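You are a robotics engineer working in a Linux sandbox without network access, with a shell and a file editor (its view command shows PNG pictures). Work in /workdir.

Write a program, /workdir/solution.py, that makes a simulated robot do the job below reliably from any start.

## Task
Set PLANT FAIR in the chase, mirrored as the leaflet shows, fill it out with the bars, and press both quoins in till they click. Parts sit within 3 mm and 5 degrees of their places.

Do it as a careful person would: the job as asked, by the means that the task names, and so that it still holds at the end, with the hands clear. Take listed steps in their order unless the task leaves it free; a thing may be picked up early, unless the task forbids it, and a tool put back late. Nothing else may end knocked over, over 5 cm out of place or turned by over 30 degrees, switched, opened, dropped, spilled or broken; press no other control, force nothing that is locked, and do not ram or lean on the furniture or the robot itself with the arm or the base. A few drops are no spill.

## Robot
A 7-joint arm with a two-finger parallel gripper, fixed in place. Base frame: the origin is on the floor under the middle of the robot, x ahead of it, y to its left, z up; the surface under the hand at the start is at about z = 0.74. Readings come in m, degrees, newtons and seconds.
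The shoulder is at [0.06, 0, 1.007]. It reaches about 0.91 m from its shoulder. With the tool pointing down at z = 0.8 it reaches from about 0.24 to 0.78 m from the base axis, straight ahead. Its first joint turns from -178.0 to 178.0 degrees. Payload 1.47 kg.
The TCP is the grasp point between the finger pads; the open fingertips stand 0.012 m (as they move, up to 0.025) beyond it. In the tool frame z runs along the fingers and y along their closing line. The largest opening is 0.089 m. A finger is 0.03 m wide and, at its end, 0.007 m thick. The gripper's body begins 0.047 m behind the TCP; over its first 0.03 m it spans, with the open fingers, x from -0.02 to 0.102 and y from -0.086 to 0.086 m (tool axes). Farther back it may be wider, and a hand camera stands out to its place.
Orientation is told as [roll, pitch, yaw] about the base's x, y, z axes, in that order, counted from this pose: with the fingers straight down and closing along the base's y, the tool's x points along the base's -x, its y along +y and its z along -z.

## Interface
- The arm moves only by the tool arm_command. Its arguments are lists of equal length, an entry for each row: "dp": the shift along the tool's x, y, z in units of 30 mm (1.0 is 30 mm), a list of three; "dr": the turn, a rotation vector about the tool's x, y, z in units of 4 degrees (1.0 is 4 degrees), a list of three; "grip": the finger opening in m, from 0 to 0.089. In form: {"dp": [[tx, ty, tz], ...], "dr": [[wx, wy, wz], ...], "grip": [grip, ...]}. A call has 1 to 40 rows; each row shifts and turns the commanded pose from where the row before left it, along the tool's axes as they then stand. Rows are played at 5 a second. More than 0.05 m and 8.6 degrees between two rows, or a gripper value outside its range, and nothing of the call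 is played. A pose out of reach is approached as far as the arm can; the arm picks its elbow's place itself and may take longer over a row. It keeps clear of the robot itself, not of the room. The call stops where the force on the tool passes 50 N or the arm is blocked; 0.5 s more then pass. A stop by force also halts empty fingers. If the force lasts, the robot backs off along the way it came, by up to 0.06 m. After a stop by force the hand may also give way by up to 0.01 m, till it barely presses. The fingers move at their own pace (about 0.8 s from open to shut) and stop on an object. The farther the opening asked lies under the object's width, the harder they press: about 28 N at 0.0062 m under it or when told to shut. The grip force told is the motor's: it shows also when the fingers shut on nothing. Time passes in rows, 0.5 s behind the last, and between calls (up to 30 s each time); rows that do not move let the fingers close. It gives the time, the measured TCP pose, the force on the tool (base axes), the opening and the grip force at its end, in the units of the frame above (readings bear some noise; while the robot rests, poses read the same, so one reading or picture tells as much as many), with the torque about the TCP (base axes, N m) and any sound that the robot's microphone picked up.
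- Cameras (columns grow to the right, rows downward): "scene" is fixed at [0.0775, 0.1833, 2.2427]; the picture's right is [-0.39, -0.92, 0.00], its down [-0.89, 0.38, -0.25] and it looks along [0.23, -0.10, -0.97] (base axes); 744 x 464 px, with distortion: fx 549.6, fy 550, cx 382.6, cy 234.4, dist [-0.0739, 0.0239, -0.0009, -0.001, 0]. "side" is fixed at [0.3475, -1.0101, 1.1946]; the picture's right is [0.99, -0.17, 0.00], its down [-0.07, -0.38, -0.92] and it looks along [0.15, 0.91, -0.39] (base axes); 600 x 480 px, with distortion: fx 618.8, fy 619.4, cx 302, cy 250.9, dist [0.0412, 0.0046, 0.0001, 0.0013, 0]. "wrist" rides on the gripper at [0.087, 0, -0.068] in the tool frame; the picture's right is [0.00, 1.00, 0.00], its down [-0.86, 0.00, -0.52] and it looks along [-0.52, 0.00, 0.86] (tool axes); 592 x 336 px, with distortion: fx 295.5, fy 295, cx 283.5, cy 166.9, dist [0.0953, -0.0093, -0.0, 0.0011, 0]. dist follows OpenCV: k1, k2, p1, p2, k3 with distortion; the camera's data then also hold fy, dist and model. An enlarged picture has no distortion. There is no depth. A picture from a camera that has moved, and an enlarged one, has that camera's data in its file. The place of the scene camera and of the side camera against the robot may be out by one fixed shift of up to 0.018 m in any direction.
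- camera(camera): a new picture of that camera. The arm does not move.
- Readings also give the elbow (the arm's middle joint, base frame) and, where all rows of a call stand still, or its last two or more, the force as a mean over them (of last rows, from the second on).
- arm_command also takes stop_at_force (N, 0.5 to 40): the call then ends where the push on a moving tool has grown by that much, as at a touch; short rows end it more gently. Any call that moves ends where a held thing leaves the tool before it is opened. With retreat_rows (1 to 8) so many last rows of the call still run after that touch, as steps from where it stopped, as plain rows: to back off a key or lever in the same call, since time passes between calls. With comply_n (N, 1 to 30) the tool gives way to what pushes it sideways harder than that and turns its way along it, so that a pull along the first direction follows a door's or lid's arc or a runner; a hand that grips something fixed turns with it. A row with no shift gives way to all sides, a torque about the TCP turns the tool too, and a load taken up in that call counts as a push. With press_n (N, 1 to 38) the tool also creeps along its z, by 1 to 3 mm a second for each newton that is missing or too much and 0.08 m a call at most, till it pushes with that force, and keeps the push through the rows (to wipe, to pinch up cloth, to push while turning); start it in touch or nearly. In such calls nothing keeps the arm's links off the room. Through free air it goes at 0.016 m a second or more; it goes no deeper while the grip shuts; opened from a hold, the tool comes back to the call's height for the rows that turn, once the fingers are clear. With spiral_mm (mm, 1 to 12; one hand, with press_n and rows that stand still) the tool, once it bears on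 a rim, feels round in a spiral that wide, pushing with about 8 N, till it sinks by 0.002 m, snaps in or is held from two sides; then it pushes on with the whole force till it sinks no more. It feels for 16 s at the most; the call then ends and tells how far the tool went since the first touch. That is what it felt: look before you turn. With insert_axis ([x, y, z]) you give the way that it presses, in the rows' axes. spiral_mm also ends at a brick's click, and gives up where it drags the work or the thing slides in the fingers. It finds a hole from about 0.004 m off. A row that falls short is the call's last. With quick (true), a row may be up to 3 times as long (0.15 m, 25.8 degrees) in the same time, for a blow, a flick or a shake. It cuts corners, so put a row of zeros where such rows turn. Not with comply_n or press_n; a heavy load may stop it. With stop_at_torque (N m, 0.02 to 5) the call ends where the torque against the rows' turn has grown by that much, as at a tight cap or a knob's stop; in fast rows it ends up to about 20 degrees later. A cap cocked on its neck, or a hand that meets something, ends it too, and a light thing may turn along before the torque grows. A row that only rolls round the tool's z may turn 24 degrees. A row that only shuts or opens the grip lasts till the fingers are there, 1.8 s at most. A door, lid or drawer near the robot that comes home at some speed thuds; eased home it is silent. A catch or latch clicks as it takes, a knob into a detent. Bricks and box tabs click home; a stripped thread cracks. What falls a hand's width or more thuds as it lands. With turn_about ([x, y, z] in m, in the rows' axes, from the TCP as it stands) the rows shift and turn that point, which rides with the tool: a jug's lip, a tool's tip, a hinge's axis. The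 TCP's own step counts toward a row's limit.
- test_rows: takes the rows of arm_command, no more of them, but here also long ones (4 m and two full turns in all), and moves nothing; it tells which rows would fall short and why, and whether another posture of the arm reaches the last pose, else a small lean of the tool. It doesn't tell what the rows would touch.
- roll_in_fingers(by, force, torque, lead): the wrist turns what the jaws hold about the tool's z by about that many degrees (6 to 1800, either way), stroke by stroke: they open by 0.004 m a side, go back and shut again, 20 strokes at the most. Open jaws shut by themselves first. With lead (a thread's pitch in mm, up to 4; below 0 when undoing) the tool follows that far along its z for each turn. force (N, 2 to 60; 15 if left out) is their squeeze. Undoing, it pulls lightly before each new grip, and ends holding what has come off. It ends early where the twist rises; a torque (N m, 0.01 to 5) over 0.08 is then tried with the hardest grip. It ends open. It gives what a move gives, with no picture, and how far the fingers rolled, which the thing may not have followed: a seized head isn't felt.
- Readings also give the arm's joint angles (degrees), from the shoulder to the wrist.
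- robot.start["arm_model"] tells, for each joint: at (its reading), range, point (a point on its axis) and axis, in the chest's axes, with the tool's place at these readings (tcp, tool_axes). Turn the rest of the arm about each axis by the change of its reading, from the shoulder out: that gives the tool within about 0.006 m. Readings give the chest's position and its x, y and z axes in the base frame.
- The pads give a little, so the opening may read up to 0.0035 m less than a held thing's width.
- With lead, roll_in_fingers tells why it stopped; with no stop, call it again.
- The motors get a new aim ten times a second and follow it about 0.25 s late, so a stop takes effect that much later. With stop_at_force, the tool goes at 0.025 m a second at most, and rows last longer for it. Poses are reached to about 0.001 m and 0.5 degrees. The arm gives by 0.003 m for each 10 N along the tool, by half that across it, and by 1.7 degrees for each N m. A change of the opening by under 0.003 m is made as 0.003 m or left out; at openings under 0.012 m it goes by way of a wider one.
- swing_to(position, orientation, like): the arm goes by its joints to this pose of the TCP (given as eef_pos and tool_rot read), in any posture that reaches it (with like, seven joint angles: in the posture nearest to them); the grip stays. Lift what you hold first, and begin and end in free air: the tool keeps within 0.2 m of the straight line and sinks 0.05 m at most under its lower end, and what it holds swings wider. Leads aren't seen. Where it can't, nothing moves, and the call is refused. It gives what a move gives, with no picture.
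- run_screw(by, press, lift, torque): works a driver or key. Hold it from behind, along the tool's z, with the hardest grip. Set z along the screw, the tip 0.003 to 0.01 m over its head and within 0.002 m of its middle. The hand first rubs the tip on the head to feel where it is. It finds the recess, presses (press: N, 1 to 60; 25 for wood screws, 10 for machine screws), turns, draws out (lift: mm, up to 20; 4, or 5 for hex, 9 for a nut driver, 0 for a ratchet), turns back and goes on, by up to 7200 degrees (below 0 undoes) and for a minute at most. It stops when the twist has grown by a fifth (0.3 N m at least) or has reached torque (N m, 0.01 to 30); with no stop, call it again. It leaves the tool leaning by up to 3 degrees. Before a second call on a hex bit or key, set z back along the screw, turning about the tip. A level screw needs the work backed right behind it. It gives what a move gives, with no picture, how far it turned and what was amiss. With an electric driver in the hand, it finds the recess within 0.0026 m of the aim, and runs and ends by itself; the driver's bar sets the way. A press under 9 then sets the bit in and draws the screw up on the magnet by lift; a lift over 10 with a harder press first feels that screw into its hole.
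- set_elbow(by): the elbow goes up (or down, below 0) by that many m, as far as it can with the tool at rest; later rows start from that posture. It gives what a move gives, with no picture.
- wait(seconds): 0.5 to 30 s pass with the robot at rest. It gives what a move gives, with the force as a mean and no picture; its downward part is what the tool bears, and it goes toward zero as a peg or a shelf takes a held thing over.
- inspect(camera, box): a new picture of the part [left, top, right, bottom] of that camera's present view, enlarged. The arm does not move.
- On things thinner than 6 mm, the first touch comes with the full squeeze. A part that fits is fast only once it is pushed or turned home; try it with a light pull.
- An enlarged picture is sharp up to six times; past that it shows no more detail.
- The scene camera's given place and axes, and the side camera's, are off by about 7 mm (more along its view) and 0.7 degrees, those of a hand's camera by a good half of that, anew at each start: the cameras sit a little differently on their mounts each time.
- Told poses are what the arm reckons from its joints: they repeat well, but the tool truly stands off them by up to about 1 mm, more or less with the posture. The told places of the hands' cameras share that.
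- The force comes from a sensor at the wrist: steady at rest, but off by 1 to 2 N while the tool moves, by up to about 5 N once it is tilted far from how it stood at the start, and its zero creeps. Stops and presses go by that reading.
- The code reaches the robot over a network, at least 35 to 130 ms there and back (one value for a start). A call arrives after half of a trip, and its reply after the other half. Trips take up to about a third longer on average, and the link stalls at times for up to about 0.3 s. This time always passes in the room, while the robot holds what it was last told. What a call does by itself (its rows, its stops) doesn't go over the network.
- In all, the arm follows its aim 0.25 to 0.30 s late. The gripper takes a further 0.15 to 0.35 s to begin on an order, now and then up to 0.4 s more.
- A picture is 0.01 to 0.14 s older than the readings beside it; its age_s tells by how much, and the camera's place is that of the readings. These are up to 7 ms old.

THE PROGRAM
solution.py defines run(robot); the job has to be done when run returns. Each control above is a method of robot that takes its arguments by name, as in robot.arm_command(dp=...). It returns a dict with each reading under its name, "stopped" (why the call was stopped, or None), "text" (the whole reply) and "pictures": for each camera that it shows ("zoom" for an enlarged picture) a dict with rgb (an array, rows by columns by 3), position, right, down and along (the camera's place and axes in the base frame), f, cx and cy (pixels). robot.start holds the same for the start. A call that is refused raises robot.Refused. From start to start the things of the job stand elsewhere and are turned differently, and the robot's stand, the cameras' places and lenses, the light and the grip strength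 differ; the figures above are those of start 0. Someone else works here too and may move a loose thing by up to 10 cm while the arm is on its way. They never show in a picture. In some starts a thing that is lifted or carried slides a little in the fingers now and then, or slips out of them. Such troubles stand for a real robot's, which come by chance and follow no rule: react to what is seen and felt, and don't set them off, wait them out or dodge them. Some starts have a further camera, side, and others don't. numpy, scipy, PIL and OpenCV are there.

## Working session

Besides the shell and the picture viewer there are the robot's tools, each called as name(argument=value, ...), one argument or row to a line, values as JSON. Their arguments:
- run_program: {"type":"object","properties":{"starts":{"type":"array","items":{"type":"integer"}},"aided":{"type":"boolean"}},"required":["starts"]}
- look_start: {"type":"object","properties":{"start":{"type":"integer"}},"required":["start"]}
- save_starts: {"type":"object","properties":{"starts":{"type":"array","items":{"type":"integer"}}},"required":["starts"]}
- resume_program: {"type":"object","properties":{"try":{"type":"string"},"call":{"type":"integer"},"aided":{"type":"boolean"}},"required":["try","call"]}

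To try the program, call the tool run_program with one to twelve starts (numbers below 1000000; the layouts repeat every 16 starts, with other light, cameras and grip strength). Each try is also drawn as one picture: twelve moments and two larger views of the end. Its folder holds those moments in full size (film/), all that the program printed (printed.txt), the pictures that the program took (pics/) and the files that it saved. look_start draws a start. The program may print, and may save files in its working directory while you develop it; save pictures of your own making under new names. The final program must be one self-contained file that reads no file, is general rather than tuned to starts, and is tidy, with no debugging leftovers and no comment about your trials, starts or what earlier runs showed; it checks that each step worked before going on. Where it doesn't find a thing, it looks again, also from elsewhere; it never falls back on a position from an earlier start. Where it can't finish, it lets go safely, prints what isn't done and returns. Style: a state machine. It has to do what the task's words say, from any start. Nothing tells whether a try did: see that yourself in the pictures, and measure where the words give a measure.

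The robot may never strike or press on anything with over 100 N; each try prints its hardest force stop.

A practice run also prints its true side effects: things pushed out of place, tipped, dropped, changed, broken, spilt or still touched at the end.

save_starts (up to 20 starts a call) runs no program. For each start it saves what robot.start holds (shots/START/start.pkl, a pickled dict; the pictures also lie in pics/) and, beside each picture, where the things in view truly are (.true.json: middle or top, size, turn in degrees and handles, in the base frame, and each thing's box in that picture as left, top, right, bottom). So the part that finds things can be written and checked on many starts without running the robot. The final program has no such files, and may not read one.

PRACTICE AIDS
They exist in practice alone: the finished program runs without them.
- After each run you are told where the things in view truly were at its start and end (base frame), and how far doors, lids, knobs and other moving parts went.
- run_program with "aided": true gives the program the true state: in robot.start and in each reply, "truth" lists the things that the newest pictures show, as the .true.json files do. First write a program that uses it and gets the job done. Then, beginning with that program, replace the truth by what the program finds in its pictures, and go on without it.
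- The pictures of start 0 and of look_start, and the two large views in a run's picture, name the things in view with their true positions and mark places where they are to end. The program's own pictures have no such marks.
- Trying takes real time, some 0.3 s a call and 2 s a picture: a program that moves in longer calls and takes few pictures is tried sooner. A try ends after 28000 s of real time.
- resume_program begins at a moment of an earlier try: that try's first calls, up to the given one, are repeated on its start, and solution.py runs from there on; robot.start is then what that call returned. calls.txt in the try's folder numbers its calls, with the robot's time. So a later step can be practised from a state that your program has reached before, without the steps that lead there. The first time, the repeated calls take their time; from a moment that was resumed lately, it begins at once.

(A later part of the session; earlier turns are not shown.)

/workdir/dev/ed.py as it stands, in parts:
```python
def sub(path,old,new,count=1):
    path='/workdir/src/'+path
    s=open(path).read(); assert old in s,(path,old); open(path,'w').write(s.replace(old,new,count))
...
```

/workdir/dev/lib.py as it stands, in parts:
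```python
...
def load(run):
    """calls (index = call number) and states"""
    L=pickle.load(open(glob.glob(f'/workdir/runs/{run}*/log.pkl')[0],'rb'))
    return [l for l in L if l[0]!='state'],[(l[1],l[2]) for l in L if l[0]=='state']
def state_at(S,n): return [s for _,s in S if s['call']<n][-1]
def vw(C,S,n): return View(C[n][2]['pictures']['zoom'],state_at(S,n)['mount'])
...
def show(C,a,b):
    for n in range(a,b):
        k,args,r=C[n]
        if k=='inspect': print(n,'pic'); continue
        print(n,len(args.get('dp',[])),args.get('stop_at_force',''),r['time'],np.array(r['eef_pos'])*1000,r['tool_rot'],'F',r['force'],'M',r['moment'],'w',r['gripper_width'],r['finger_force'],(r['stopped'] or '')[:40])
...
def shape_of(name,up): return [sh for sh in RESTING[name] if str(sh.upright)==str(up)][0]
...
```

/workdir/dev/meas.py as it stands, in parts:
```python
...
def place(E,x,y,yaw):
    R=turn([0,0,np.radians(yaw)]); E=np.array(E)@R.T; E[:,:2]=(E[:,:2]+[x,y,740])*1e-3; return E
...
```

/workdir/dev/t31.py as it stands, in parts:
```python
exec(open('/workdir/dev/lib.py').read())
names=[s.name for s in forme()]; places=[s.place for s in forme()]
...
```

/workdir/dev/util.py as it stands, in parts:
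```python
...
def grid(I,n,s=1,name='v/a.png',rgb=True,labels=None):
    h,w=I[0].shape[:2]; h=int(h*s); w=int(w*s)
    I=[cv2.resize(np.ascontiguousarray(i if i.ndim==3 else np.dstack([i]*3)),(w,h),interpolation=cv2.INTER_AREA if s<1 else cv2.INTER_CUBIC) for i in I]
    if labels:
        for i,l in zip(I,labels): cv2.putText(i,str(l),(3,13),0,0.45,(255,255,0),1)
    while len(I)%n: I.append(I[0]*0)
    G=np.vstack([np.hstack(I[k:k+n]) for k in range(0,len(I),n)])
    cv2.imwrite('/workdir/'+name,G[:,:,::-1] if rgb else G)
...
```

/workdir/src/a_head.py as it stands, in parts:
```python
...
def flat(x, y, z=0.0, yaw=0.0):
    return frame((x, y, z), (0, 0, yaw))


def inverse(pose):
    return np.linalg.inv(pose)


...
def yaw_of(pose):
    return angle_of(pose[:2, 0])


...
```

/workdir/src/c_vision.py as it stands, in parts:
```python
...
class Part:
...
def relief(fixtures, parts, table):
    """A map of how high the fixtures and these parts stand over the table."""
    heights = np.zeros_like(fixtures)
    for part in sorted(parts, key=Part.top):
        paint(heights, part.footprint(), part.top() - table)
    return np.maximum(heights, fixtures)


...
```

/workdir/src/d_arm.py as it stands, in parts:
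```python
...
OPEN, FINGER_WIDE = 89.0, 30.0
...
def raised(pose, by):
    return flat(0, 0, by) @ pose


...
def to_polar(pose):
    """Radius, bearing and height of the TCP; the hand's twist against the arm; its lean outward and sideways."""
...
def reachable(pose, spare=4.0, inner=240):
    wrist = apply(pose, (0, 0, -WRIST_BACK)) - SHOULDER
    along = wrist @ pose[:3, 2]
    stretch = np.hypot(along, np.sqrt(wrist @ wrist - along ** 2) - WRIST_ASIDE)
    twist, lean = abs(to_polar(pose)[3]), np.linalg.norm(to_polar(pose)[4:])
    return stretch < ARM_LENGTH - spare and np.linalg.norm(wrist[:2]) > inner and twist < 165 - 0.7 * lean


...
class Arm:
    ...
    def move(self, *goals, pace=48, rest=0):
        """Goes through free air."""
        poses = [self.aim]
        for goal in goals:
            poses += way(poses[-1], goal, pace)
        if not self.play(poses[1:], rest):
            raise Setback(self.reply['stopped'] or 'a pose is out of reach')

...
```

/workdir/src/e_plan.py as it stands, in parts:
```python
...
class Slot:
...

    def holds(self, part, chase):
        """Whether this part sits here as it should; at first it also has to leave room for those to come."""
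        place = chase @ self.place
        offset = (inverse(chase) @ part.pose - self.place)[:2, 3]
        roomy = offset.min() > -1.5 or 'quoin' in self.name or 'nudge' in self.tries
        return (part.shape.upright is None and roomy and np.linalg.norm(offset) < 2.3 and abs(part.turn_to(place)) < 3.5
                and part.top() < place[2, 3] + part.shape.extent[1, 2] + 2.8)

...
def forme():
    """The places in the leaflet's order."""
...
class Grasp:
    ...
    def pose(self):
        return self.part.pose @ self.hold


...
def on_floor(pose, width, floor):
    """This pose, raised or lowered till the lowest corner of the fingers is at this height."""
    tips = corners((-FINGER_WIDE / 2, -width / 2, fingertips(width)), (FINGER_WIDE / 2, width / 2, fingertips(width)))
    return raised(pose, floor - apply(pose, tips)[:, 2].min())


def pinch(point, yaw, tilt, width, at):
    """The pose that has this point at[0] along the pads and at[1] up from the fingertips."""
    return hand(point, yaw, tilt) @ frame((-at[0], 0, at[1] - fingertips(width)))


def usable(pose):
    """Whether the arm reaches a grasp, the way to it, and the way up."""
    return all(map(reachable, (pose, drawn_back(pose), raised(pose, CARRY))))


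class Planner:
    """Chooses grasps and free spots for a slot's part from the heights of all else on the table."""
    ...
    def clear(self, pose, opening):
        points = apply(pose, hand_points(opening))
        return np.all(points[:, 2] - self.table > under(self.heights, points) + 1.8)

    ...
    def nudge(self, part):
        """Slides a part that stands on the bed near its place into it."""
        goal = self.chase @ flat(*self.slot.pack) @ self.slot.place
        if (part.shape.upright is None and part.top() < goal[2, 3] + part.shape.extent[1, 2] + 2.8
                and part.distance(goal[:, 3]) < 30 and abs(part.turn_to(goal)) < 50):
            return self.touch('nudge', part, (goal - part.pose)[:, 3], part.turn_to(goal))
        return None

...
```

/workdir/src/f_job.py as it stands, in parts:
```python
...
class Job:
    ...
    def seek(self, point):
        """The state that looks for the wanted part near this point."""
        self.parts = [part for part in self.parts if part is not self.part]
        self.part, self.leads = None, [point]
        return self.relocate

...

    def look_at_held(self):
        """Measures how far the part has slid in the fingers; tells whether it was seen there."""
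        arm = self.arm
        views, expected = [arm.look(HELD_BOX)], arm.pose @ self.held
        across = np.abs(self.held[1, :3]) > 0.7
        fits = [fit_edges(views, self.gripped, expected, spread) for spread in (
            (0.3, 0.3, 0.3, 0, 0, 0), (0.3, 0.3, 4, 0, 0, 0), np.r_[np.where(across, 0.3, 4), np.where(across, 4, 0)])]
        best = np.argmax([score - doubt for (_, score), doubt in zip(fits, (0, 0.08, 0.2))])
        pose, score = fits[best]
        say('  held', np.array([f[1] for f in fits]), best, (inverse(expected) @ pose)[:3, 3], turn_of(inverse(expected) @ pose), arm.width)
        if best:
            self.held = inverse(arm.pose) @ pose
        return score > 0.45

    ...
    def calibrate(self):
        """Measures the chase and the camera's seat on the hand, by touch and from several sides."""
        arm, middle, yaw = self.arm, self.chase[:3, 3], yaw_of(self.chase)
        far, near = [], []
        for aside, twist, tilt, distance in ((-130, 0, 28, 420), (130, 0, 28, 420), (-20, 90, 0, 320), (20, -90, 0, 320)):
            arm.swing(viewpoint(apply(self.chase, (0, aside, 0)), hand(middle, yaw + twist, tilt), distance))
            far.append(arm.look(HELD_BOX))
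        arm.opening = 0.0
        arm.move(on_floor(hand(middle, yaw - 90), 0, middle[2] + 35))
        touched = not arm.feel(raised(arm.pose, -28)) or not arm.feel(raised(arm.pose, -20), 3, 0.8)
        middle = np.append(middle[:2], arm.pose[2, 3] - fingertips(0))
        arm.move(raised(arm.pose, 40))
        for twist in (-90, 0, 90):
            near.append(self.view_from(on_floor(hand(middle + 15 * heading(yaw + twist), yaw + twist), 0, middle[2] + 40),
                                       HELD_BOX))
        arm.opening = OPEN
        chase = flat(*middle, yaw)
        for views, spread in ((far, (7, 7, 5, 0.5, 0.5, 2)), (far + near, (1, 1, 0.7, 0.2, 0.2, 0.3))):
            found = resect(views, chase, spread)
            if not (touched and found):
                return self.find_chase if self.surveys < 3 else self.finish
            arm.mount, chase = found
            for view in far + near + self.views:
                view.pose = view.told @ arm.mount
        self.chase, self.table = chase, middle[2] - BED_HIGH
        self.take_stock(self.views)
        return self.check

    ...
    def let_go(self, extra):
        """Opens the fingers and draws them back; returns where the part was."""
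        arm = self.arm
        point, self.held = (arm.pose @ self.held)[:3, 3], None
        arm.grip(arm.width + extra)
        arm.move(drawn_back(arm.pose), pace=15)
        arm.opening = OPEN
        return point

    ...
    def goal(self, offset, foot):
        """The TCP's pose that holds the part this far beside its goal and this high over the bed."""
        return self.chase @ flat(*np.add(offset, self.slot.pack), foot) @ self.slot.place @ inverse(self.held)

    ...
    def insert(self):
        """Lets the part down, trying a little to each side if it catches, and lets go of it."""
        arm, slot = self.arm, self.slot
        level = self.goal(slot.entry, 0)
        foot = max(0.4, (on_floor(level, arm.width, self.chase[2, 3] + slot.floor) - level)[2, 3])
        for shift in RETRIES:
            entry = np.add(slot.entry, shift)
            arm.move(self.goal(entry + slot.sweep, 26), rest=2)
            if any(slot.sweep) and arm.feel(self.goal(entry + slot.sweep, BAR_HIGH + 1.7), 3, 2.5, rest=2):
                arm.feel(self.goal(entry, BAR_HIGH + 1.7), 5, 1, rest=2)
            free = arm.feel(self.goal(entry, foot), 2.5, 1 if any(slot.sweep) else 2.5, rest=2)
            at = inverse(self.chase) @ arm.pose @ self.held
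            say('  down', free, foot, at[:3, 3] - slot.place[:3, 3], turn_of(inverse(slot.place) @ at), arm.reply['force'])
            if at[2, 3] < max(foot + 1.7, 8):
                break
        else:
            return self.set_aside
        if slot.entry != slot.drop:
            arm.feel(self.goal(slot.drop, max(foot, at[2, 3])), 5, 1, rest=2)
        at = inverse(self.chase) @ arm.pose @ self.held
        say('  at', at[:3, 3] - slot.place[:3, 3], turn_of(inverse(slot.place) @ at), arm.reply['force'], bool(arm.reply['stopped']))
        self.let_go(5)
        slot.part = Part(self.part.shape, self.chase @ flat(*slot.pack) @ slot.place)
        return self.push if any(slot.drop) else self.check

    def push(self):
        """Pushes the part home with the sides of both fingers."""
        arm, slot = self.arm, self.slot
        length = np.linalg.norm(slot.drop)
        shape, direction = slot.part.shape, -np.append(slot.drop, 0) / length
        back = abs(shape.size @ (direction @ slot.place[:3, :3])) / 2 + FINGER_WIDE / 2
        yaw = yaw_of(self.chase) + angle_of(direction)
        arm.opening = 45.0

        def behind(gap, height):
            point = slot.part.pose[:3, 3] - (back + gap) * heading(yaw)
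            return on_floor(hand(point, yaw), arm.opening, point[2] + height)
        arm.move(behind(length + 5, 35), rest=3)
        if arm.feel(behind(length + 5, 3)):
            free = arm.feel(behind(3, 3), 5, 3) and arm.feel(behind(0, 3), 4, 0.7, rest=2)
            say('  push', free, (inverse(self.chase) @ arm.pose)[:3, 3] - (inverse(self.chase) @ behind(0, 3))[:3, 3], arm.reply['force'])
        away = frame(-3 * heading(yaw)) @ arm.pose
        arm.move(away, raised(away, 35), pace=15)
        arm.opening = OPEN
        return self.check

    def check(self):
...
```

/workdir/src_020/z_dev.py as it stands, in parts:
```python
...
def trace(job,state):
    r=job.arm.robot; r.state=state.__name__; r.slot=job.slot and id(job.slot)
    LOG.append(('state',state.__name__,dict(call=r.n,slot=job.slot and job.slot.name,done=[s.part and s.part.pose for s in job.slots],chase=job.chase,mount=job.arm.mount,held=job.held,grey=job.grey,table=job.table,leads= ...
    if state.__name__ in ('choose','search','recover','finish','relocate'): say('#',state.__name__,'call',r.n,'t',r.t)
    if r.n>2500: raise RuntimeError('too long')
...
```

```bash
cd /workdir && cat > /tmp/e3.py <<'EOF'
import sys; sys.path.insert(0,'/workdir/dev')
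from ed import *
sub('f_job.py',"""        arm.opening = OPEN
        return self.seek(point)

    def pick""","""        arm.opening = OPEN
        if grasp.purpose == 'drag':
            return self.seek(point)
        self.parts.remove(self.part)
        return self.placed()

    def pick""")
sub('f_job.py',"""        self.let_go(5)
        slot.part = Part(self.part.shape, self.chase @ flat(*slot.pack) @ slot.place)
        return self.push if any(slot.drop) else self.check
""","""        self.let_go(5)
        return self.push if any(slot.drop) else self.placed()
""")
sub('f_job.py',"""        shape, direction = slot.part.shape, -np.append""","""        shape, direction = self.part.shape, -np.append""")
sub('f_job.py',"point = slot.part.pose[:3, 3] - (back + gap)","point = slot.goal(self.chase)[:3, 3] - (back + gap)")
sub('f_job.py',"""        arm.move(away, raised(away, 35), pace=15)
        arm.opening = OPEN
        return self.check
""","""        arm.move(away, raised(away, 35), pace=15)
        arm.opening = OPEN
        return self.placed()
""")
sub('f_job.py',"""    def look_at_held(self):""","""    def placed(self):
        \"\"\"The state that makes sure of a part that should now be in its place.\"\"\"
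        self.slot.part = Part(self.part.shape, self.slot.goal(self.chase))
        return self.check

    def look_at_held(self):""")
sub('f_job.py',"return self.chase @ flat(*np.add(offset, self.slot.pack), foot) @ self.slot.place @ inverse(self.held)","return self.slot.goal(self.chase @ flat(*offset, foot)) @ inverse(self.held)")
sub('e_plan.py',"""    def holds(self, part, chase):""","""    def goal(self, chase):
        return chase @ flat(*self.pack) @ self.place

    def holds(self, part, chase):""")
sub('e_plan.py',"goal = self.chase @ flat(*self.slot.pack) @ self.slot.place","goal = self.slot.goal(self.chase)")
sub('f_job.py',"""        point, self.held = (arm.pose @ self.held)[:3, 3], None
""","""        point, self.held = (arm.pose @ self.held)[:3, 3], None
        self.part.pose = flat(*point)
""") if False else None
EOF
python3 /tmp/e3.py && ./build.sh
```

```text
1671 solution.py
```

run_program(
  starts=[12,13,14,15],
  aided=true,
)

```text
start 12: the program ran to its end; ended at 1002 s after 644 calls; force stops 0; side effects: none; picture: runs/025_start12/film.png
truly, at the start (base frame, m): long metal bar middle [0.705, -0.304, 0.749], turned -175.0 degrees; short metal bar middle [0.74, -0.188, 0.749], turned -32.0 degrees; red reglet middle [0.539, -0.149, 0.749], turned -40.0 degrees; short wooden bar middle [0.411, 0.088, 0.749], turned 90.0 degrees; long wooden bar middle [0.45, -0.295, 0.749], turned -47.0 degrees; wood type t block middle [0.492, 0.364, 0.752], turned -162.0 degrees; wood type n block middle [0.71, 0.468, 0.752], turned -146.0 degrees; wood type a block middle [0.838, 0.388, 0.752], turned -43.0 degrees; wood type l block middle [0.628, 0.372, 0.752], turned 7.0 degrees; wood type p block middle [0.383,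 0.241, 0.752], turned 97.0 degrees; flower ornament middle [0.358, 0.486, 0.752], turned -73.0 degrees; wood type r block middle [0.548, 0.284, 0.752], turned 117.0 degrees; wood type i block middle [0.541, 0.378, 0.752], turned -7.0 degrees; wood type a block middle [0.705, 0.378, 0.752], turned 142.0 degrees; wood type f block middle [0.592, 0.457, 0.752], turned -44.0 degrees; flower ornament middle [0.719, 0.544, 0.752], turned 165.0 degrees
truly, at the end (base frame, m): long metal bar middle [0.663, 0.09, 0.757], turned -90.0 degrees; short metal bar middle [0.593, 0.17, 0.757], turned 0.0 degrees; red reglet middle [0.602, 0.086, 0.757], turned -90.0 degrees; short wooden bar middle [0.411, 0.088, 0.749], turned 90.0 degrees; long wooden bar middle [0.45, -0.295, 0.749], turned -47.0 degrees; wood type t block middle [0.629, 0.144, 0.76], turned -90.0 degrees; wood type n block middle [0.629, 0.115, 0.76], turned -90.0 degrees; wood type a block middle [0.838, 0.388, 0.752], turned -43.0 degrees; wood type l block middle [0.629, 0.055, 0.76], turned -90.0 degrees; wood type p block middle [0.629, 0.029, 0.76], turned -90.0 degrees; flower ornament middle [0.574, 0.147, 0.76], turned -90.0 degrees; wood type r block middle [0.574, 0.122, 0.76], turned -90.0 degrees; wood type i block middle [0.574, 0.1, 0.76], turned -90.0 degrees; wood type a block middle [0.629, 0.083, 0.76], turned -90.0 degrees; wood type f block middle [0.592, 0.457, 0.752], turned -44.0 degrees; flower ornament middle [0.719, 0.544, 0.752], turned 165.0 degrees
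The fingers met something on the way to the long metal bar.
Not done: A, F, flower, long wooden bar, short wooden bar, long quoin, short quoin

start 13: the program ran to its end; ended at 1146 s after 670 calls; force stops 0; side effects: none; picture: runs/025_start13/film.png
truly, at the start (base frame, m): long metal bar middle [0.423, -0.367, 0.749], turned -27.0 degrees; short metal bar middle [0.781, -0.423, 0.749], turned 155.0 degrees; red reglet middle [0.438, -0.488, 0.749], turned -19.0 degrees; short wooden bar middle [0.571, -0.224, 0.749], turned -3.0 degrees; long wooden bar middle [0.45, -0.202, 0.749], turned -105.0 degrees; wood type t block middle [0.503, 0.47, 0.752], turned -20.0 degrees; wood type n block middle [0.716, 0.258, 0.752], turned 99.0 degrees; wood type a block middle [0.516, 0.207, 0.752], turned -31.0 degrees; wood type l block middle [0.415, 0.386, 0.752], turned 70.0 degrees; wood type p block middle [0.542, 0.4, 0.752], turned 130.0 degrees; flower ornament middle [0.604, 0.257, 0.752], turned 27.0 degrees; wood type r block middle [0.571, 0.325, 0.752], turned -94.0 degrees; wood type i block middle [0.698, 0.316, 0.752], turned 68.0 degrees; wood type a block middle [0.72, 0.428, 0.752], turned 141.0 degrees; wood type f block middle [0.798, 0.323, 0.752], turned 155.0 degrees; flower ornament middle [0.345, 0.136, 0.752], turned 141.0 degrees
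truly, at the end (base frame, m): long metal bar middle [0.663, -0.01, 0.757], turned 90.0 degrees; short metal bar middle [0.593, 0.07, 0.757], turned 180.0 degrees; red reglet middle [0.602, -0.013, 0.757], turned 90.0 degrees; short wooden bar middle [0.593, -0.093, 0.757], turned 0.0 degrees; long wooden bar middle [0.544, -0.013, 0.757], turned -90.0 degrees; wood type t block middle [0.629, 0.044, 0.76], turned -90.0 degrees; wood type n block middle [0.629, 0.015, 0.76], turned 90.0 degrees; wood type a block middle [0.629, -0.017, 0.76], turned -90.0 degrees; wood type l block middle [0.629, -0.045, 0.76], turned -90.0 degrees; wood type p block middle [0.629, -0.07, 0.76], turned -90.0 degrees; flower ornament middle [0.574, -0.073, 0.76], turned -90.0 degrees; wood type r block middle [0.574, 0.022, 0.76], turned -90.0 degrees; wood type i block middle [0.574, 0.001, 0.76], turned 90.0 degrees; wood type a block middle [0.574, -0.023, 0.76], turned -90.0 degrees; wood type f block middle [0.574, -0.051, 0.76], turned -90.0 degrees; flower ornament middle [0.574, 0.047, 0.76], turned 90.0 degrees
Setback: a part has slipped out of the fingers
Setback: the fingers missed the flower
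The forme is set and both quoins have clicked.

start 14: the program ran to its end; ended at 1572 s after 890 calls; force stops 0; side effects: none; picture: runs/025_start14/film.png
truly, at the start (base frame, m): long metal bar middle [0.683, -0.264, 0.749], turned 152.0 degrees; short metal bar middle [0.597, -0.002, 0.749], turned 15.0 degrees; red reglet middle [0.584, -0.1, 0.749], turned -42.0 degrees; short wooden bar middle [0.852, -0.185, 0.749], turned 133.0 degrees; long wooden bar middle [0.497, -0.154, 0.749], turned 94.0 degrees; wood type t block middle [0.662, 0.467, 0.752], turned 149.0 degrees; wood type n block middle [0.604, 0.541, 0.752], turned 63.0 degrees; wood type a block middle [0.532, 0.432, 0.752], turned 59.0 degrees; wood type l block middle [0.463, 0.48, 0.752], turned 75.0 degrees; wood type p block middle [0.749, 0.195, 0.752], turned -126.0 degrees; flower ornament middle [0.318, 0.472, 0.752], turned -112.0 degrees; wood type r block middle [0.325, 0.397, 0.752], turned -145.0 degrees; wood type i block middle [0.436, 0.184, 0.752], turned -93.0 degrees; wood type a block middle [0.413, 0.348, 0.752], turned -76.0 degrees; wood type f block middle [0.511, 0.567, 0.752], turned 78.0 degrees; flower ornament middle [0.65, 0.617, 0.752], turned 81.0 degrees
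truly, at the end (base frame, m): long metal bar middle [0.663, 0.19, 0.757], turned -90.0 degrees; short metal bar middle [0.592, 0.27, 0.757], turned 0.0 degrees; red reglet middle [0.602, 0.186, 0.757], turned -90.0 degrees; short wooden bar middle [0.593, 0.107, 0.757], turned -180.0 degrees; long wooden bar middle [0.544, 0.186, 0.757], turned 90.0 degrees; wood type t block middle [0.629, 0.244, 0.76], turned -90.0 degrees; wood type n block middle [0.629, 0.215, 0.76], turned 90.0 degrees; wood type a block middle [0.574, 0.177, 0.76], turned -90.0 degrees; wood type l block middle [0.629, 0.155, 0.76], turned -90.0 degrees; wood type p block middle [0.629, 0.129, 0.76], turned -90.0 degrees; flower ornament middle [0.574, 0.247, 0.76], turned -90.0 degrees; wood type r block middle [0.574, 0.222, 0.76], turned -90.0 degrees; wood type i block middle [0.574, 0.201, 0.76], turned -90.0 degrees; wood type a block middle [0.629, 0.183, 0.76], turned -90.0 degrees; wood type f block middle [0.574, 0.149, 0.76], turned -90.0 degrees; flower ornament middle [0.574, 0.126, 0.76], turned 90.0 degrees
Setback: a part has slipped out of the fingers
Setback: the fingers missed the flower
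Setback: the fingers missed the flower
Setback: the fingers missed the flower
Setback: the fingers missed the flower
Setback: the fingers missed the flower
Setback: the fingers missed the flower
Setback: the fingers missed the flower
Setback: the fingers missed the flower
Setback: the fingers missed the flower
The forme is set and both quoins have clicked.

start 15: the program ran to its end; ended at 1249 s after 708 calls; force stops 0; side effects: none; picture: runs/025_start15/film.png
truly, at the start (base frame, m): long metal bar middle [0.566, -0.339, 0.749], turned -142.0 degrees; short metal bar middle [0.568, -0.186, 0.749], turned -178.0 degrees; red reglet middle [0.83, -0.344, 0.749], turned -121.0 degrees; short wooden bar middle [0.695, -0.202, 0.749], turned -73.0 degrees; long wooden bar middle [0.41, -0.006, 0.749], turned 31.0 degrees; wood type t block middle [0.798, 0.412, 0.752], turned 77.0 degrees; wood type n block middle [0.387, 0.135, 0.752], turned -174.0 degrees; wood type a block middle [0.753, 0.281, 0.752], turned 176.0 degrees; wood type l block middle [0.663, 0.287, 0.752], turned 93.0 degrees; wood type p block middle [0.56, 0.262, 0.752], turned -89.0 degrees; flower ornament middle [0.466, 0.285, 0.752], turned -112.0 degrees; wood type r block middle [0.613, 0.381, 0.752], turned 130.0 degrees; wood type i block middle [0.759, 0.014, 0.752], turned 123.0 degrees; wood type a block middle [0.348, 0.199, 0.752], turned 7.0 degrees; wood type f block middle [0.506, 0.535, 0.752], turned 15.0 degrees; flower ornament middle [0.428, 0.405, 0.752], turned 164.0 degrees
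truly, at the end (base frame, m): long metal bar middle [0.663, 0.039, 0.757], turned -90.0 degrees; short metal bar middle [0.592, 0.12, 0.757], turned 180.0 degrees; red reglet middle [0.602, 0.037, 0.757], turned -90.0 degrees; short wooden bar middle [0.592, -0.043, 0.757], turned 0.0 degrees; long wooden bar middle [0.545, 0.036, 0.757], turned 90.0 degrees; wood type t block middle [0.629, 0.094, 0.76], turned -90.0 degrees; wood type n block middle [0.629, 0.065, 0.76], turned 90.0 degrees; wood type a block middle [0.574, 0.027, 0.76], turned -90.0 degrees; wood type l block middle [0.629, 0.005, 0.76], turned -90.0 degrees; wood type p block middle [0.629, -0.02, 0.76], turned -90.0 degrees; flower ornament middle [0.574, 0.097, 0.76], turned -90.0 degrees; wood type r block middle [0.574, 0.072, 0.76], turned -90.0 degrees; wood type i block middle [0.574, 0.051, 0.76], turned 90.0 degrees; wood type a block middle [0.629, 0.033, 0.76], turned -90.0 degrees; wood type f block middle [0.574, -0.001, 0.76], turned -90.0 degrees; flower ornament middle [0.574, -0.024, 0.76], turned 90.0 degrees
Setback: a part has slipped out of the fingers
Setback: a part has slipped out of the fingers
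Setback: a part has slipped out of the fingers
The forme is set and both quoins have clicked.
```

```bash
cd /workdir && cp -r src src_025; cat > dev/brief.sh <<'EOF'
#!/bin/sh
# brief.sh RUN: the unusual lines of a trace
grep -v "^  resect\|^# choose\|^cal \|^  seen 0.[89]\|^  gripped\|^  down True\|^  at \|^  grip \|^  push True\|^  locate True.*0\.9[0-9]*$\|^  aside\|^# relocate\|^  held .*\] 0 \[\|^  touch\|^  press\|!! heard" runs/$1*/trace.txt | awk '{k=$1 $2 $3; if(k!=p || $0 !~ /set|fetch|turn/) print; p=k}' | cut -c1-${2:-150}
EOF
chmod +x dev/brief.sh; dev/brief.sh 025_start12 170
```

```text
stock 21 AAEFILNPRTfflllrsss [(array([206.25, 519.25]), array([65.76, 62.23])), (array([ 932.36, -398.39]), array([92.01, 32.29]))]
long metal bar turn [712.44 -25.29 781.74  30.84   0.     0.  ] 28.8 16.6
  located None [  99.06 -393.74   -8.1 ] -174.57 0.0
long metal bar set [ 699.02  -25.86  768.01 -148.7     0.      0.  ] 36.6 3.0
  EARLY [  0.05  -0.47 -15.19]
# search call 65 t 98.8
stock 21 AAEFILNPRTfflllrsss [(array([250.5, 722.5]), array([77., 35.])), (array([ 927.03, -386.88]), array([96.87, 35.05]))]
long metal bar fetch [737.35 -21.29 770.58  26.75  10.72   5.4 ] 36.6 5.57
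  located None [  24.33 -380.73   -8.1 ] 179.36 0.0
long metal bar set [653.96 -26.39 768.01  25.75   0.     0.  ] 36.6 3.0
  located None [  23.91 -380.17   -8.1 ] 179.3 0.0
long metal bar set [653.34 -26.37 768.01  25.67   0.     0.  ] 36.6 3.0
short metal bar set [705.14 -15.45 768.01 -16.36   0.     0.  ] 36.6 3.0
  check short metal bar 0.85 0.96 0.98 [0.15 0.96] -0.2
T set [562.24  40.15 775.89 -21.23   0.     0.  ] 53.6 12.0
T set [562.19  40.2  775.89 -22.17   0.     0.  ] 53.6 12.0
  held [0.33 0.5  0.77] 2 [ 0.05 -1.18 -4.94] [-4.24  0.    0.  ] 42.0
N fetch [797.67  35.75 770.77  -1.94  21.99  -0.75] 53.6 6.87
  seen 0.66 [0.01 0.71 0.  ] -0.17
N fetch [798.38  35.75 770.77  -2.11  21.99  -0.81] 53.6 6.87
  located None [-117.17  385.32   -8.1 ] 135.85 0.0
N set [637.98  48.04 775.89  -2.19   0.     0.  ] 53.6 12.0
A fetch [745.68  30.33 770.25  22.29  11.1    4.55] 44.6 5.58
A fetch [745.91  30.36 770.25  21.82  11.14   4.46] 44.6 5.58
  located None [-105.63  348.88   -8.1 ] -113.35 0.0
A set [620.65  45.01 775.89 -68.37   0.     0.  ] 53.6 12.0
L set [683.79  33.03 775.89 -26.47   0.     0.  ] 53.6 12.0
  seen 0.76 [ 0.29 -0.11  0.  ] 1.02
L set [684.06  33.06 775.89 -25.47   0.     0.  ] 53.6 12.0
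P set [404.49  37.01 775.89  61.26   0.     0.  ] 53.6 12.0
P set [404.48  36.95 775.89  60.76   0.     0.  ] 53.6 12.0
reglet set [501.85 -17.26 768.19 -23.01   0.     0.  ] 24.6 3.0
reglet set [501.93 -17.21 768.19 -23.01   0.     0.  ] 24.6 3.0
flower set [566.11  57.99 775.89  49.29   0.     0.  ] 53.6 12.0
flower set [566.22  57.98 775.89  49.33   0.     0.  ] 53.6 12.0
R set [564.6   30.42 775.89 -93.19   0.     0.  ] 53.6 12.0
R set [564.63  30.46 775.89 -92.87   0.     0.  ] 53.6 12.0
I set [619.35  37.5  775.89 -44.3    0.     0.  ] 53.6 12.0
I set [619.51  37.52 775.89 -44.7    0.     0.  ] 53.6 12.0
  check I 0.75 0.85 0.92 [0.17 0.38] 0.05
NO GRASP A
# search call 419 t 717.3
stock 12 AEFfllss [(array([706.5, 716.5]), array([67., 35.])), (array([ 924.59, -386.53]), array([76.69, 17.83])), (array([984.8, 339.9]), array([16.1 ,  9.39])), (array(
NO GRASP A
# search call 455 t 764.4
stock 10 AEFfllss [(array([206.75, 518.25]), array([65.05, 61.52])), (array([ 933.09, -398.11]), array([93.85, 32.18]))]
NO GRASP A
# search call 497 t 819.3
stock 10 AEFfllss [(array([251.5, 723. ]), array([79., 36.])), (array([ 927.62, -385.7 ]), array([90.21, 32.12]))]
NO GRASP A
# search call 539 t 875.4
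stock 12 AEFfllss [(array([707. , 717.5]), array([66., 35.])), (array([ 924.25, -387.6 ]), array([79.85, 18.92])), (array([1031.9, -164.7]), array([9.39, 6.71])), (array(
NO GRASP A
# search call 575 t 919.3
stock 10 AEFfllss [(array([205.75, 521.25]), array([69.3 , 64.35])), (array([ 932.28, -397.54]), array([92.91, 31.82]))]
NO GRASP A
# search call 617 t 970.2
stock 11 AEFfllss [(array([198.75, 185.25]), array([7.07, 6.36])), (array([249.5, 721. ]), array([69., 32.])), (array([ 927.58, -385.73]), array([93.26, 33.67]))]
# finish call 641 t 993.9
```

```bash
cd /workdir && dev/brief.sh 025_start14 150 | awk '/slipped/{f=1} f' | head -90
```

```text
SETBACK a part has slipped out of the fingers
# recover call 217 t 378.6
  locate True [('[-90   0   0]', 3.21, 1105, 0), ('[90  0  0]', 2.91, 1053, 0), ('None', 2.81, 1105, 0)] 0.64
  locate False [('[-90   0   0]', 3.72, 1125, 74), ('[-90   0   0]', 3.21, 1105, 0), ('[90  0  0]', 3.0, 1125, 74)] 0.92
  located [-90   0   0] [-12.11  43.13  15.26] 45.62 73.75
L drag [576.8   24.69 812.59  20.93   0.     0.  ] 0.0 0.0
  dragged True [ 0.6  -0.7   6.29] [0.0, 0.2, 0.0]
  locate True [('None', 3.37, 1028, 0), ('[-90   0   0]', 3.25, 1102, 0), ('[-90   0   0]', 3.23, 1090, 0)] 0.68
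  locate False [('None', 4.18, 1102, 25), ('[ 0 90  0]', 3.78, 1123, 71), ('[ 0 90  0]', 3.7, 1092, 71)] 0.93
  located None [-20.68  53.73   9.08] 45.62 25.3
L fetch [569.34  24.57 787.06 -73.49  25.87 -19.87] 53.6 6.58
  located None [-171.96   80.21   -8.1 ] 55.95 0.0
L set [462.58  35.42 775.79 -69.47   0.     0.  ] 53.6 12.0
P set [ 713.99   15.77  775.79 -142.34    0.      0.  ] 53.6 12.0
  seen 0.63 [0.05 0.21 0.  ] 0.42
P set [ 714.21   15.77  775.79 -141.92    0.      0.  ] 53.6 12.0
reglet set [533.68 -10.65 768.09 -31.15   0.     0.  ] 24.6 3.0
reglet set [533.74 -10.64 768.09 -31.32   0.     0.  ] 24.6 3.0
flower set [531.56  61.31 775.79   6.95   0.     0.  ] 53.6 12.0
flower set [531.6   61.36 775.79   6.11   0.     0.  ] 53.6 12.0
R set [474.78  56.34 775.79 -21.44   0.     0.  ] 53.6 12.0
R set [475.39  56.41 775.79 -21.18   0.     0.  ] 53.6 12.0
I set [414.06  24.91 775.79  62.29   0.     0.  ] 53.6 12.0
I set [414.36  24.95 775.79  61.68   0.     0.  ] 53.6 12.0
A set [640.2   42.61 775.79  16.58   0.     0.  ] 53.6 12.0
A set [640.29  42.6  775.79  16.29   0.     0.  ] 53.6 12.0
F fetch [722.64  51.53 769.39  27.53  10.64   5.55] 53.6 5.59
F fetch [722.73  51.56 769.39  26.75  10.72   5.4 ] 53.6 5.59
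  locate True [('None', 4.9, 1028, 0), ('[-90   0   0]', 3.49, 1026, 0), ('[-90   0   0]', 3.39, 983, 0)] 0.89
  located None [-141.37  305.7    -8.1 ] 167.47 0.0
F set [643.68  51.13 775.79  26.35   0.     0.  ] 53.6 12.0
flower fetch [846.04  46.17 770.37  24.43  40.97  18.61] 53.6 6.58
flower fetch [846.17  46.16 770.37  24.56  40.93  18.71] 53.6 6.58
SETBACK the fingers missed the flower
# recover call 461 t 824.8
  located None [ 44.73 427.12  -8.1 ] 171.5 0.0
flower fetch [846.12  46.15 770.37  25.35  40.67  19.27] 53.6 6.58
SETBACK the fingers missed the flower
# recover call 475 t 854.2
  located None [ 44.23 427.84  -8.1 ] 171.06 0.0
flower fetch [846.27  46.21 770.37  24.85  40.83  18.91] 53.6 6.58
SETBACK the fingers missed the flower
# recover call 489 t 884.5
  located None [ 43.43 428.42  -8.1 ] 169.9 0.0
NO GRASP flower
# search call 498 t 898.6
stock 6 Efllss []
flower fetch [845.91  46.29 770.37  24.14  41.07  18.4 ] 53.6 6.58
flower fetch [846.16  46.28 770.37  23.47  41.28  17.93] 53.6 6.58
SETBACK the fingers missed the flower
# recover call 529 t 944.6
  located None [ 42.99 428.82  -8.1 ] 169.98 0.0
flower fetch [846.05  46.33 770.37  23.66  41.22  18.06] 53.6 6.58
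SETBACK the fingers missed the flower
# recover call 543 t 974.3
  located None [ 42.72 429.13  -8.1 ] 169.55 0.0
flower fetch [846.07  46.36 770.37  23.2   41.36  17.73] 53.6 6.58
SETBACK the fingers missed the flower
# recover call 557 t 1004.1
  locate True [('None', 4.62, 1002, 0), ('None', 4.54, 942, 0), ('[-90   0   0]', 3.45, 1002, 0)] 0.89
  located None [ 42.15 430.08  -8.1 ] 169.69 0.0
NO GRASP flower
# search call 566 t 1019.6
stock 6 Efllss []
flower fetch [846.36  46.43 770.37  22.51  41.57  17.23] 53.6 6.58
flower fetch [845.95  46.46 770.37  21.92  41.75  16.8 ] 53.6 6.58
SETBACK the fingers missed the flower
# recover call 597 t 1062.3
  located None [ 40.92 430.84  -8.1 ] 168.2 0.0
flower fetch [845.98  46.54 770.37  21.66  41.82  16.61] 53.6 6.58
SETBACK the fingers missed the flower
# recover call 611 t 1091.9
  located None [ 40.85 431.08  -8.1 ] 167.58 0.0
flower fetch [846.07  46.56 770.37  21.02  42.01  16.14] 53.6 6.58
SETBACK the fingers missed the flower
# recover call 625 t 1121.0
  located None [ 39.79 431.81  -8.1 ] 167.11 0.0
NO GRASP flower
# search call 634 t 1134.4
stock 7 Efllss [(array([206.25, 516.75]), array([53.74, 51.62]))]
flower fetch [844.21  46.49 770.37  30.14  38.92  22.59] 53.6 6.58
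flower fetch [844.59  46.49 770.37  29.99  38.98  22.49] 53.6 6.58
  located None [-116.49  284.4    -8.1 ] 167.51 0.0
flower set [634.1   47.73 775.79  29.78   0.     0.  ] 53.6 12.0
long wooden bar set [463.56 -19.36 774.54 -66.39   0.     0.  ] 28.6 9.5
  down False 13.31 [ 0.34 -1.14 18.5 ] [0.2  0.1  0.03] [0.2, 0.2, 0.2]
  down False 13.31 [-0.16 -2.14 13.4 ] [0.2  0.1  0.03] [0.5, 0.0, 0.5]
short wooden bar fetch [810.04 -12.82 772.16 -33.83  24.92 -16.7 ] 28.6 7.12
  located None [  74.23 -356.45   -8.1 ] 131.3 0.0
short wooden bar set [641.1  -14.95 774.54 -33.75   0.     0.  ] 28.6 9.5
```

```bash
cd /workdir && cat > /tmp/t.py <<'EOF'
exec(open('/workdir/dev/lib.py').read())
C,S=load('025_start12'); show(C,57,66); print([ (n,[k+':'+str(v)[:200] for k,v in C[n][2].items() if 'reach' in k or k=='stopped']) for n in range(60,66) if C[n][0]!='inspect'])
C2,S2=load('025_start14'); show(C2,452,466)
print([k for k in C2[460][2]])
ims=[vw(C,S,n).rgb.astype('uint8') for n in range(419,442) if C[n][0]=='inspect']
ims=ims[2:5]+[vw(C2,S2,n).rgb.astype('uint8') for n in range(452,475) if C2[n][0]=='inspect'][:3]
grid(ims,3,0.9)
EOF
python3 /tmp/t.py; grep -A2 "flower fetch" runs/025_start14/trace.txt | grep grip
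```

```text
57 pic
58 0  85.6 [ 606.7 -340.6  969.9] [-19.8, 23.5, 146.5] F [-0.3, 0.3, -0.9] M [-0.01, -0.1, -0.02] w 0.0888 0.1 
59 pic
60 5  88.6 [ 552.6 -307.3  970.1] [0.4, 0.0, 150.6] F [-0.1, -0.2, 0.1] M [0.05, -0.02, 0.02] w 0.0368 0.0 
61 0  92.2 [ 581.9 -252.8  949.8] [0.2, 0.0, 5.5] F [-0.1, -0.1, 0.1] M [0.01, -0.03, 0.02] w 0.0368 0.0 
62 7  94.3 [ 688.8 -305.8  799.6] [-0.4, 0.0, 5.6] F [-0.2, -0.3, 0.1] M [0.03, -0.04, 0.01] w 0.0368 0.0 
63 10 4.0 96.3 [ 689.5 -305.7  781.3] [0.1, -0.1, 5.1] F [-0.5, 0.2, 0.9] M [0.08, -0.02, 0.01] w 0.0372 0.5 stopped in row 7: the force on the tool 
64 3  97.6 [ 689.  -305.4  783.2] [0.0, -0.2, 5.1] F [-0.3, 0.0, -0.1] M [0.01, -0.04, 0.01] w 0.0368 0.0 
65 3  98.8 [ 688.9 -305.4  815.5] [0.0, -0.2, 5.1] F [-0.2, 0.0, 0.0] M [0.01, -0.05, 0.01] w 0.0368 0.1 
[(60, ['stopped:None']), (61, ['stopped:None']), (62, ['stopped:None']), (63, ["stopped:stopped in row 7: the force on the tool changed by as much as was asked; the commanded pose now lies on the row's line, as far along as the tool got"]), (64, ['stopped:None']), (65, ['stopped:None'])]
452 pic
453 0  808.5 [ 533.7   86.6 1058.5] [-19.4, 19.9, 173.6] F [-0.3, 0.4, 0.5] M [-0.07, -0.01, -0.05] w 0.0883 0.1 
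454 pic
455 5  811.4 [ 533.7   86.7 1059.3] [0.4, 0.0, 177.1] F [0.3, 0.4, 0.6] M [-0.06, 0.04, -0.02] w 0.0888 0.1 
456 0  813.8 [492.7 386.5 949.9] [0.1, -0.1, -109.4] F [0.0, 0.4, 0.6] M [-0.06, 0.0, -0.01] w 0.0883 0.1 
457 9  817.0 [601.7 487.2 923.9] [-0.3, 44.9, -109.6] F [-0.4, 0.2, 0.6] M [-0.07, -0.03, -0.06] w 0.0883 0.1 
458 pic
459 7  819.2 [635.3 580.8 802.2] [0.0, 45.0, -109.2] F [-0.4, 0.1, 0.6] M [-0.06, -0.03, -0.07] w 0.0536 0.0 
460 14 4.0 822.6 [646.4 610.1 771.4] [0.0, 45.0, -109.2] F [-0.1, 0.1, 0.8] M [-0.09, 0.0, -0.03] w 0.0536 0.0 
461 5  824.8 [646.4 610.1 771.6] [0.0, 45.0, -109.2] F [-0.1, 0.0, 0.8] M [-0.07, 0.01, -0.01] w 0.0452 27.5 
462 5  826.4 [646.4 610.1 771.6] [0.0, 45.0, -109.2] F [-0.3, 0.0, 0.7] M [-0.05, -0.02, -0.04] w 0.0452 28.0 
463 5  828.4 [646.4 610.1 771.6] [0.0, 45.0, -109.2] F [-0.2, 0.0, 0.9] M [-0.08, 0.0, -0.03] w 0.0536 0.1 
464 4  829.8 [635.8 579.8 803.4] [0.2, 45.2, -109.1] F [-0.1, 0.1, 0.8] M [-0.08, 0.01, -0.04] w 0.0536 0.1 
465 8  832.0 [468.2 411.  949.3] [-0.1, 0.3, -109.5] F [-0.2, 0.1, 0.3] M [-0.03, -0.02, -0.02] w 0.0883 0.2 
['stopped', 'text', 'time', 'eef_pos', 'tool_rot', 'force', 'mean force', 'moment', 'gripper_width', 'finger_force', 'joint angles', 'elbow', "joints allow a turn about the tool's z of", 'chest position', 'chest axes', 'truth', 'pictures']
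  grip 45.2 41.6 [ 0.79  0.34 -0.94] [-0.1, 0.0, 0.8]
  grip 44.8 41.6 [-0.92 -0.3  -0.95] [-0.3, 0.2, 0.8]
  grip 44.8 41.6 [ 0.04 -0.27 -0.  ] [-0.5, 0.2, 0.6]
  grip 44.8 41.6 [ 0.76 -0.01 -0.26] [-0.4, 0.0, 0.6]
  grip 44.8 41.6 [ 1.18  0.17 -0.83] [-0.5, 0.3, 3.0]
  grip 44.8 41.6 [ 0.05 -0.47 -0.83] [-0.1, -0.2, 0.7]
  grip 44.8 41.6 [ 0.35 -0.44 -0.25] [-0.2, -0.1, 0.7]
  grip 44.8 41.6 [-0.17  0.21  0.08] [-0.3, -0.1, 0.5]
  grip 44.8 41.6 [ 0.63 -0.63 -0.25] [0.0, -0.2, 0.7]
  grip 42.0 41.6 [ 0.28  0.13 -0.18] [0.0, -0.1, 0.7]
```

View /workdir/v/a.png

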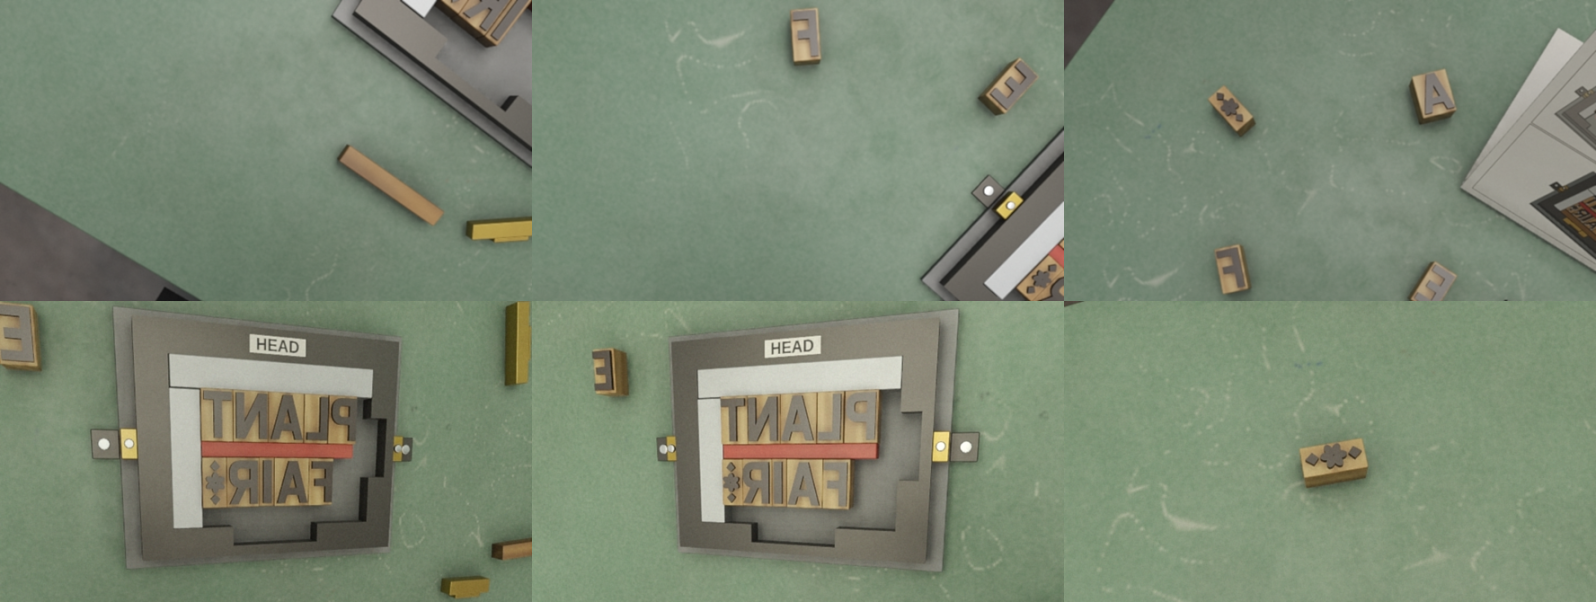

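```bash
cd /workdir && sed -n 14,42p runs/025_start12/trace.txt | cut -c1-160; cat > /tmp/t.py <<'EOF'
exec(open('/workdir/dev/lib.py').read())
C,S=load('025_start12')
prev=None
for n,c in enumerate(C[:110]):
    for t in c[2].get('truth') or []:
        if t['name']=='long metal bar' and (t['centre'],t['yaw'],t['tilt'])!=prev: prev=(t['centre'],t['yaw'],t['tilt']); print(n,prev)
fix=[s['fixtures'] for _,s in S if s['fixtures'] is not None][0]; fix=np.kron(fix.astype('float32'),np.ones((2,2),'float32'))
st=state_at(S,420); parts=[Part(shape_of(n,u),p) for n,u,p in st['parts'] if n!='oddment']
A=[p for p in parts if p.shape.name=='A'][0]; print(to_polar(A.pose),yaw_of(A.pose))
pl=Planner(relief(fix,[p for p in parts if p is not A],740),740,forme()[11],st['chase'])
for tilt in (38,45,52,58):
  for yaw in (0,90,180,270):
    h=A.pose@on_floor(pinch(A.shape.middle,yaw,tilt,35,(-6,6)),35,3)
    if abs(to_polar(h)[3])<60: print(tilt,yaw,to_polar(h),reachable(h),usable(h),pl.clear(h,45))
grid([np.clip(pl.heights*2,0,255).astype('uint8')[::-1,::-1]],1,0.5)
EOF
python3 /tmp/t.py
```

```text
stock 21 AAEFILNPRTfflllrsss [(array([206.25, 519.25]), array([65.76, 62.23])), (array([ 932.36, -398.39]), array([92.01, 32.29]))]
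# choose call 49 t 71.6
long metal bar turn [712.44 -25.29 781.74  30.84   0.     0.  ] 28.8 16.6
  seen 0.98 [0.74 0.86 0.  ] -0.2
# relocate call 53 t 79.1
  locate True [('None', 4.03, 3793, 0), ('[-90   0   0]', 2.81, 4129, 0), ('[-90   0   0]', 2.79, 4129, 0)] 0.9
  located None [  99.06 -393.74   -8.1 ] -174.57 0.0
# choose call 59 t 85.6
long metal bar set [ 699.02  -25.86  768.01 -148.7     0.      0.  ] 36.6 3.0
  EARLY [  0.05  -0.47 -15.19]
# search call 65 t 98.8
stock 21 AAEFILNPRTfflllrsss [(array([250.5, 722.5]), array([77., 35.])), (array([ 927.03, -386.88]), array([96.87, 35.05]))]
# choose call 89 t 124.9
long metal bar fetch [737.35 -21.29 770.58  26.75  10.72   5.4 ] 36.6 5.57
  seen 0.98 [ 0.21 -0.48  0.  ] -0.05
# choose call 93 t 137.3
long metal bar fetch [737.76 -21.32 770.58  26.72  10.72   5.4 ] 36.6 5.57
  grip 24.8 24.6 [-0.05 -0.21 -0.03] [0.2, 0.4, -0.1]
  aside [638.54 -27.06 770.58  26.28  10.76   5.31] [ 630.03 -290.97  741.13] [ 0.29 -0.2  -0.84]
# relocate call 102 t 157.0
  locate True [('None', 3.8, 3212, 0), ('[-90   0   0]', 2.83, 3869, 0), ('[-90   0   0]', 2.81, 3869, 0)] 0.91
  located None [  24.33 -380.73   -8.1 ] 179.36 0.0
# choose call 108 t 165.3
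long metal bar set [653.96 -26.39 768.01  25.75   0.     0.  ] 36.6 3.0
  grip 25.2 24.6 [ 0.6  -0.82 -0.19] [-0.4, 0.1, 1.3]
  gripped 0.46 0.54 [-0.64  0.21  0.  ]
  aside [654.25 -26.4  768.01  25.31   0.     0.  ] [ 629.8  -290.2   740.09] [-0.1  0.  -0.9]
# relocate call 120 t 190.0
  locate True [('None', 3.8, 3239, 0), ('[-90   0   0]', 2.79, 3904, 0), ('[-90   0   0]', 2.79, 3904, 0)] 0.91
0 ([0.705, -0.304, 0.749], -175.0, 0)
62 ([0.748, -0.268, 0.749], -175.0, 0)
63 ([0.749, -0.268, 0.748], -175.0, 0)
64 ([0.749, -0.268, 0.749], -175.0, 0)
97 ([0.749, -0.268, 0.791], -175.0, 0)
98 ([0.63, -0.291, 0.791], 179.0, 0)
99 ([0.63, -0.29, 0.753], 179.0, 0)
100 ([0.63, -0.291, 0.75], 179.0, 0)
101 ([0.63, -0.291, 0.749], 179.0, 0)
[868.82  26.57 739.9  159.4  180.     0.  ] 47.16724401497027
38 0 [862.54  26.41 771.49  20.75  35.53  13.47] False False False
45 0 [860.5   26.36 770.88  20.81  42.07  15.98] False False False
52 0 [858.59  26.31 769.84  20.85  48.59  18.51] True True False
58 0 [857.06  26.27 768.64  20.89  54.19  20.68] True True False
```

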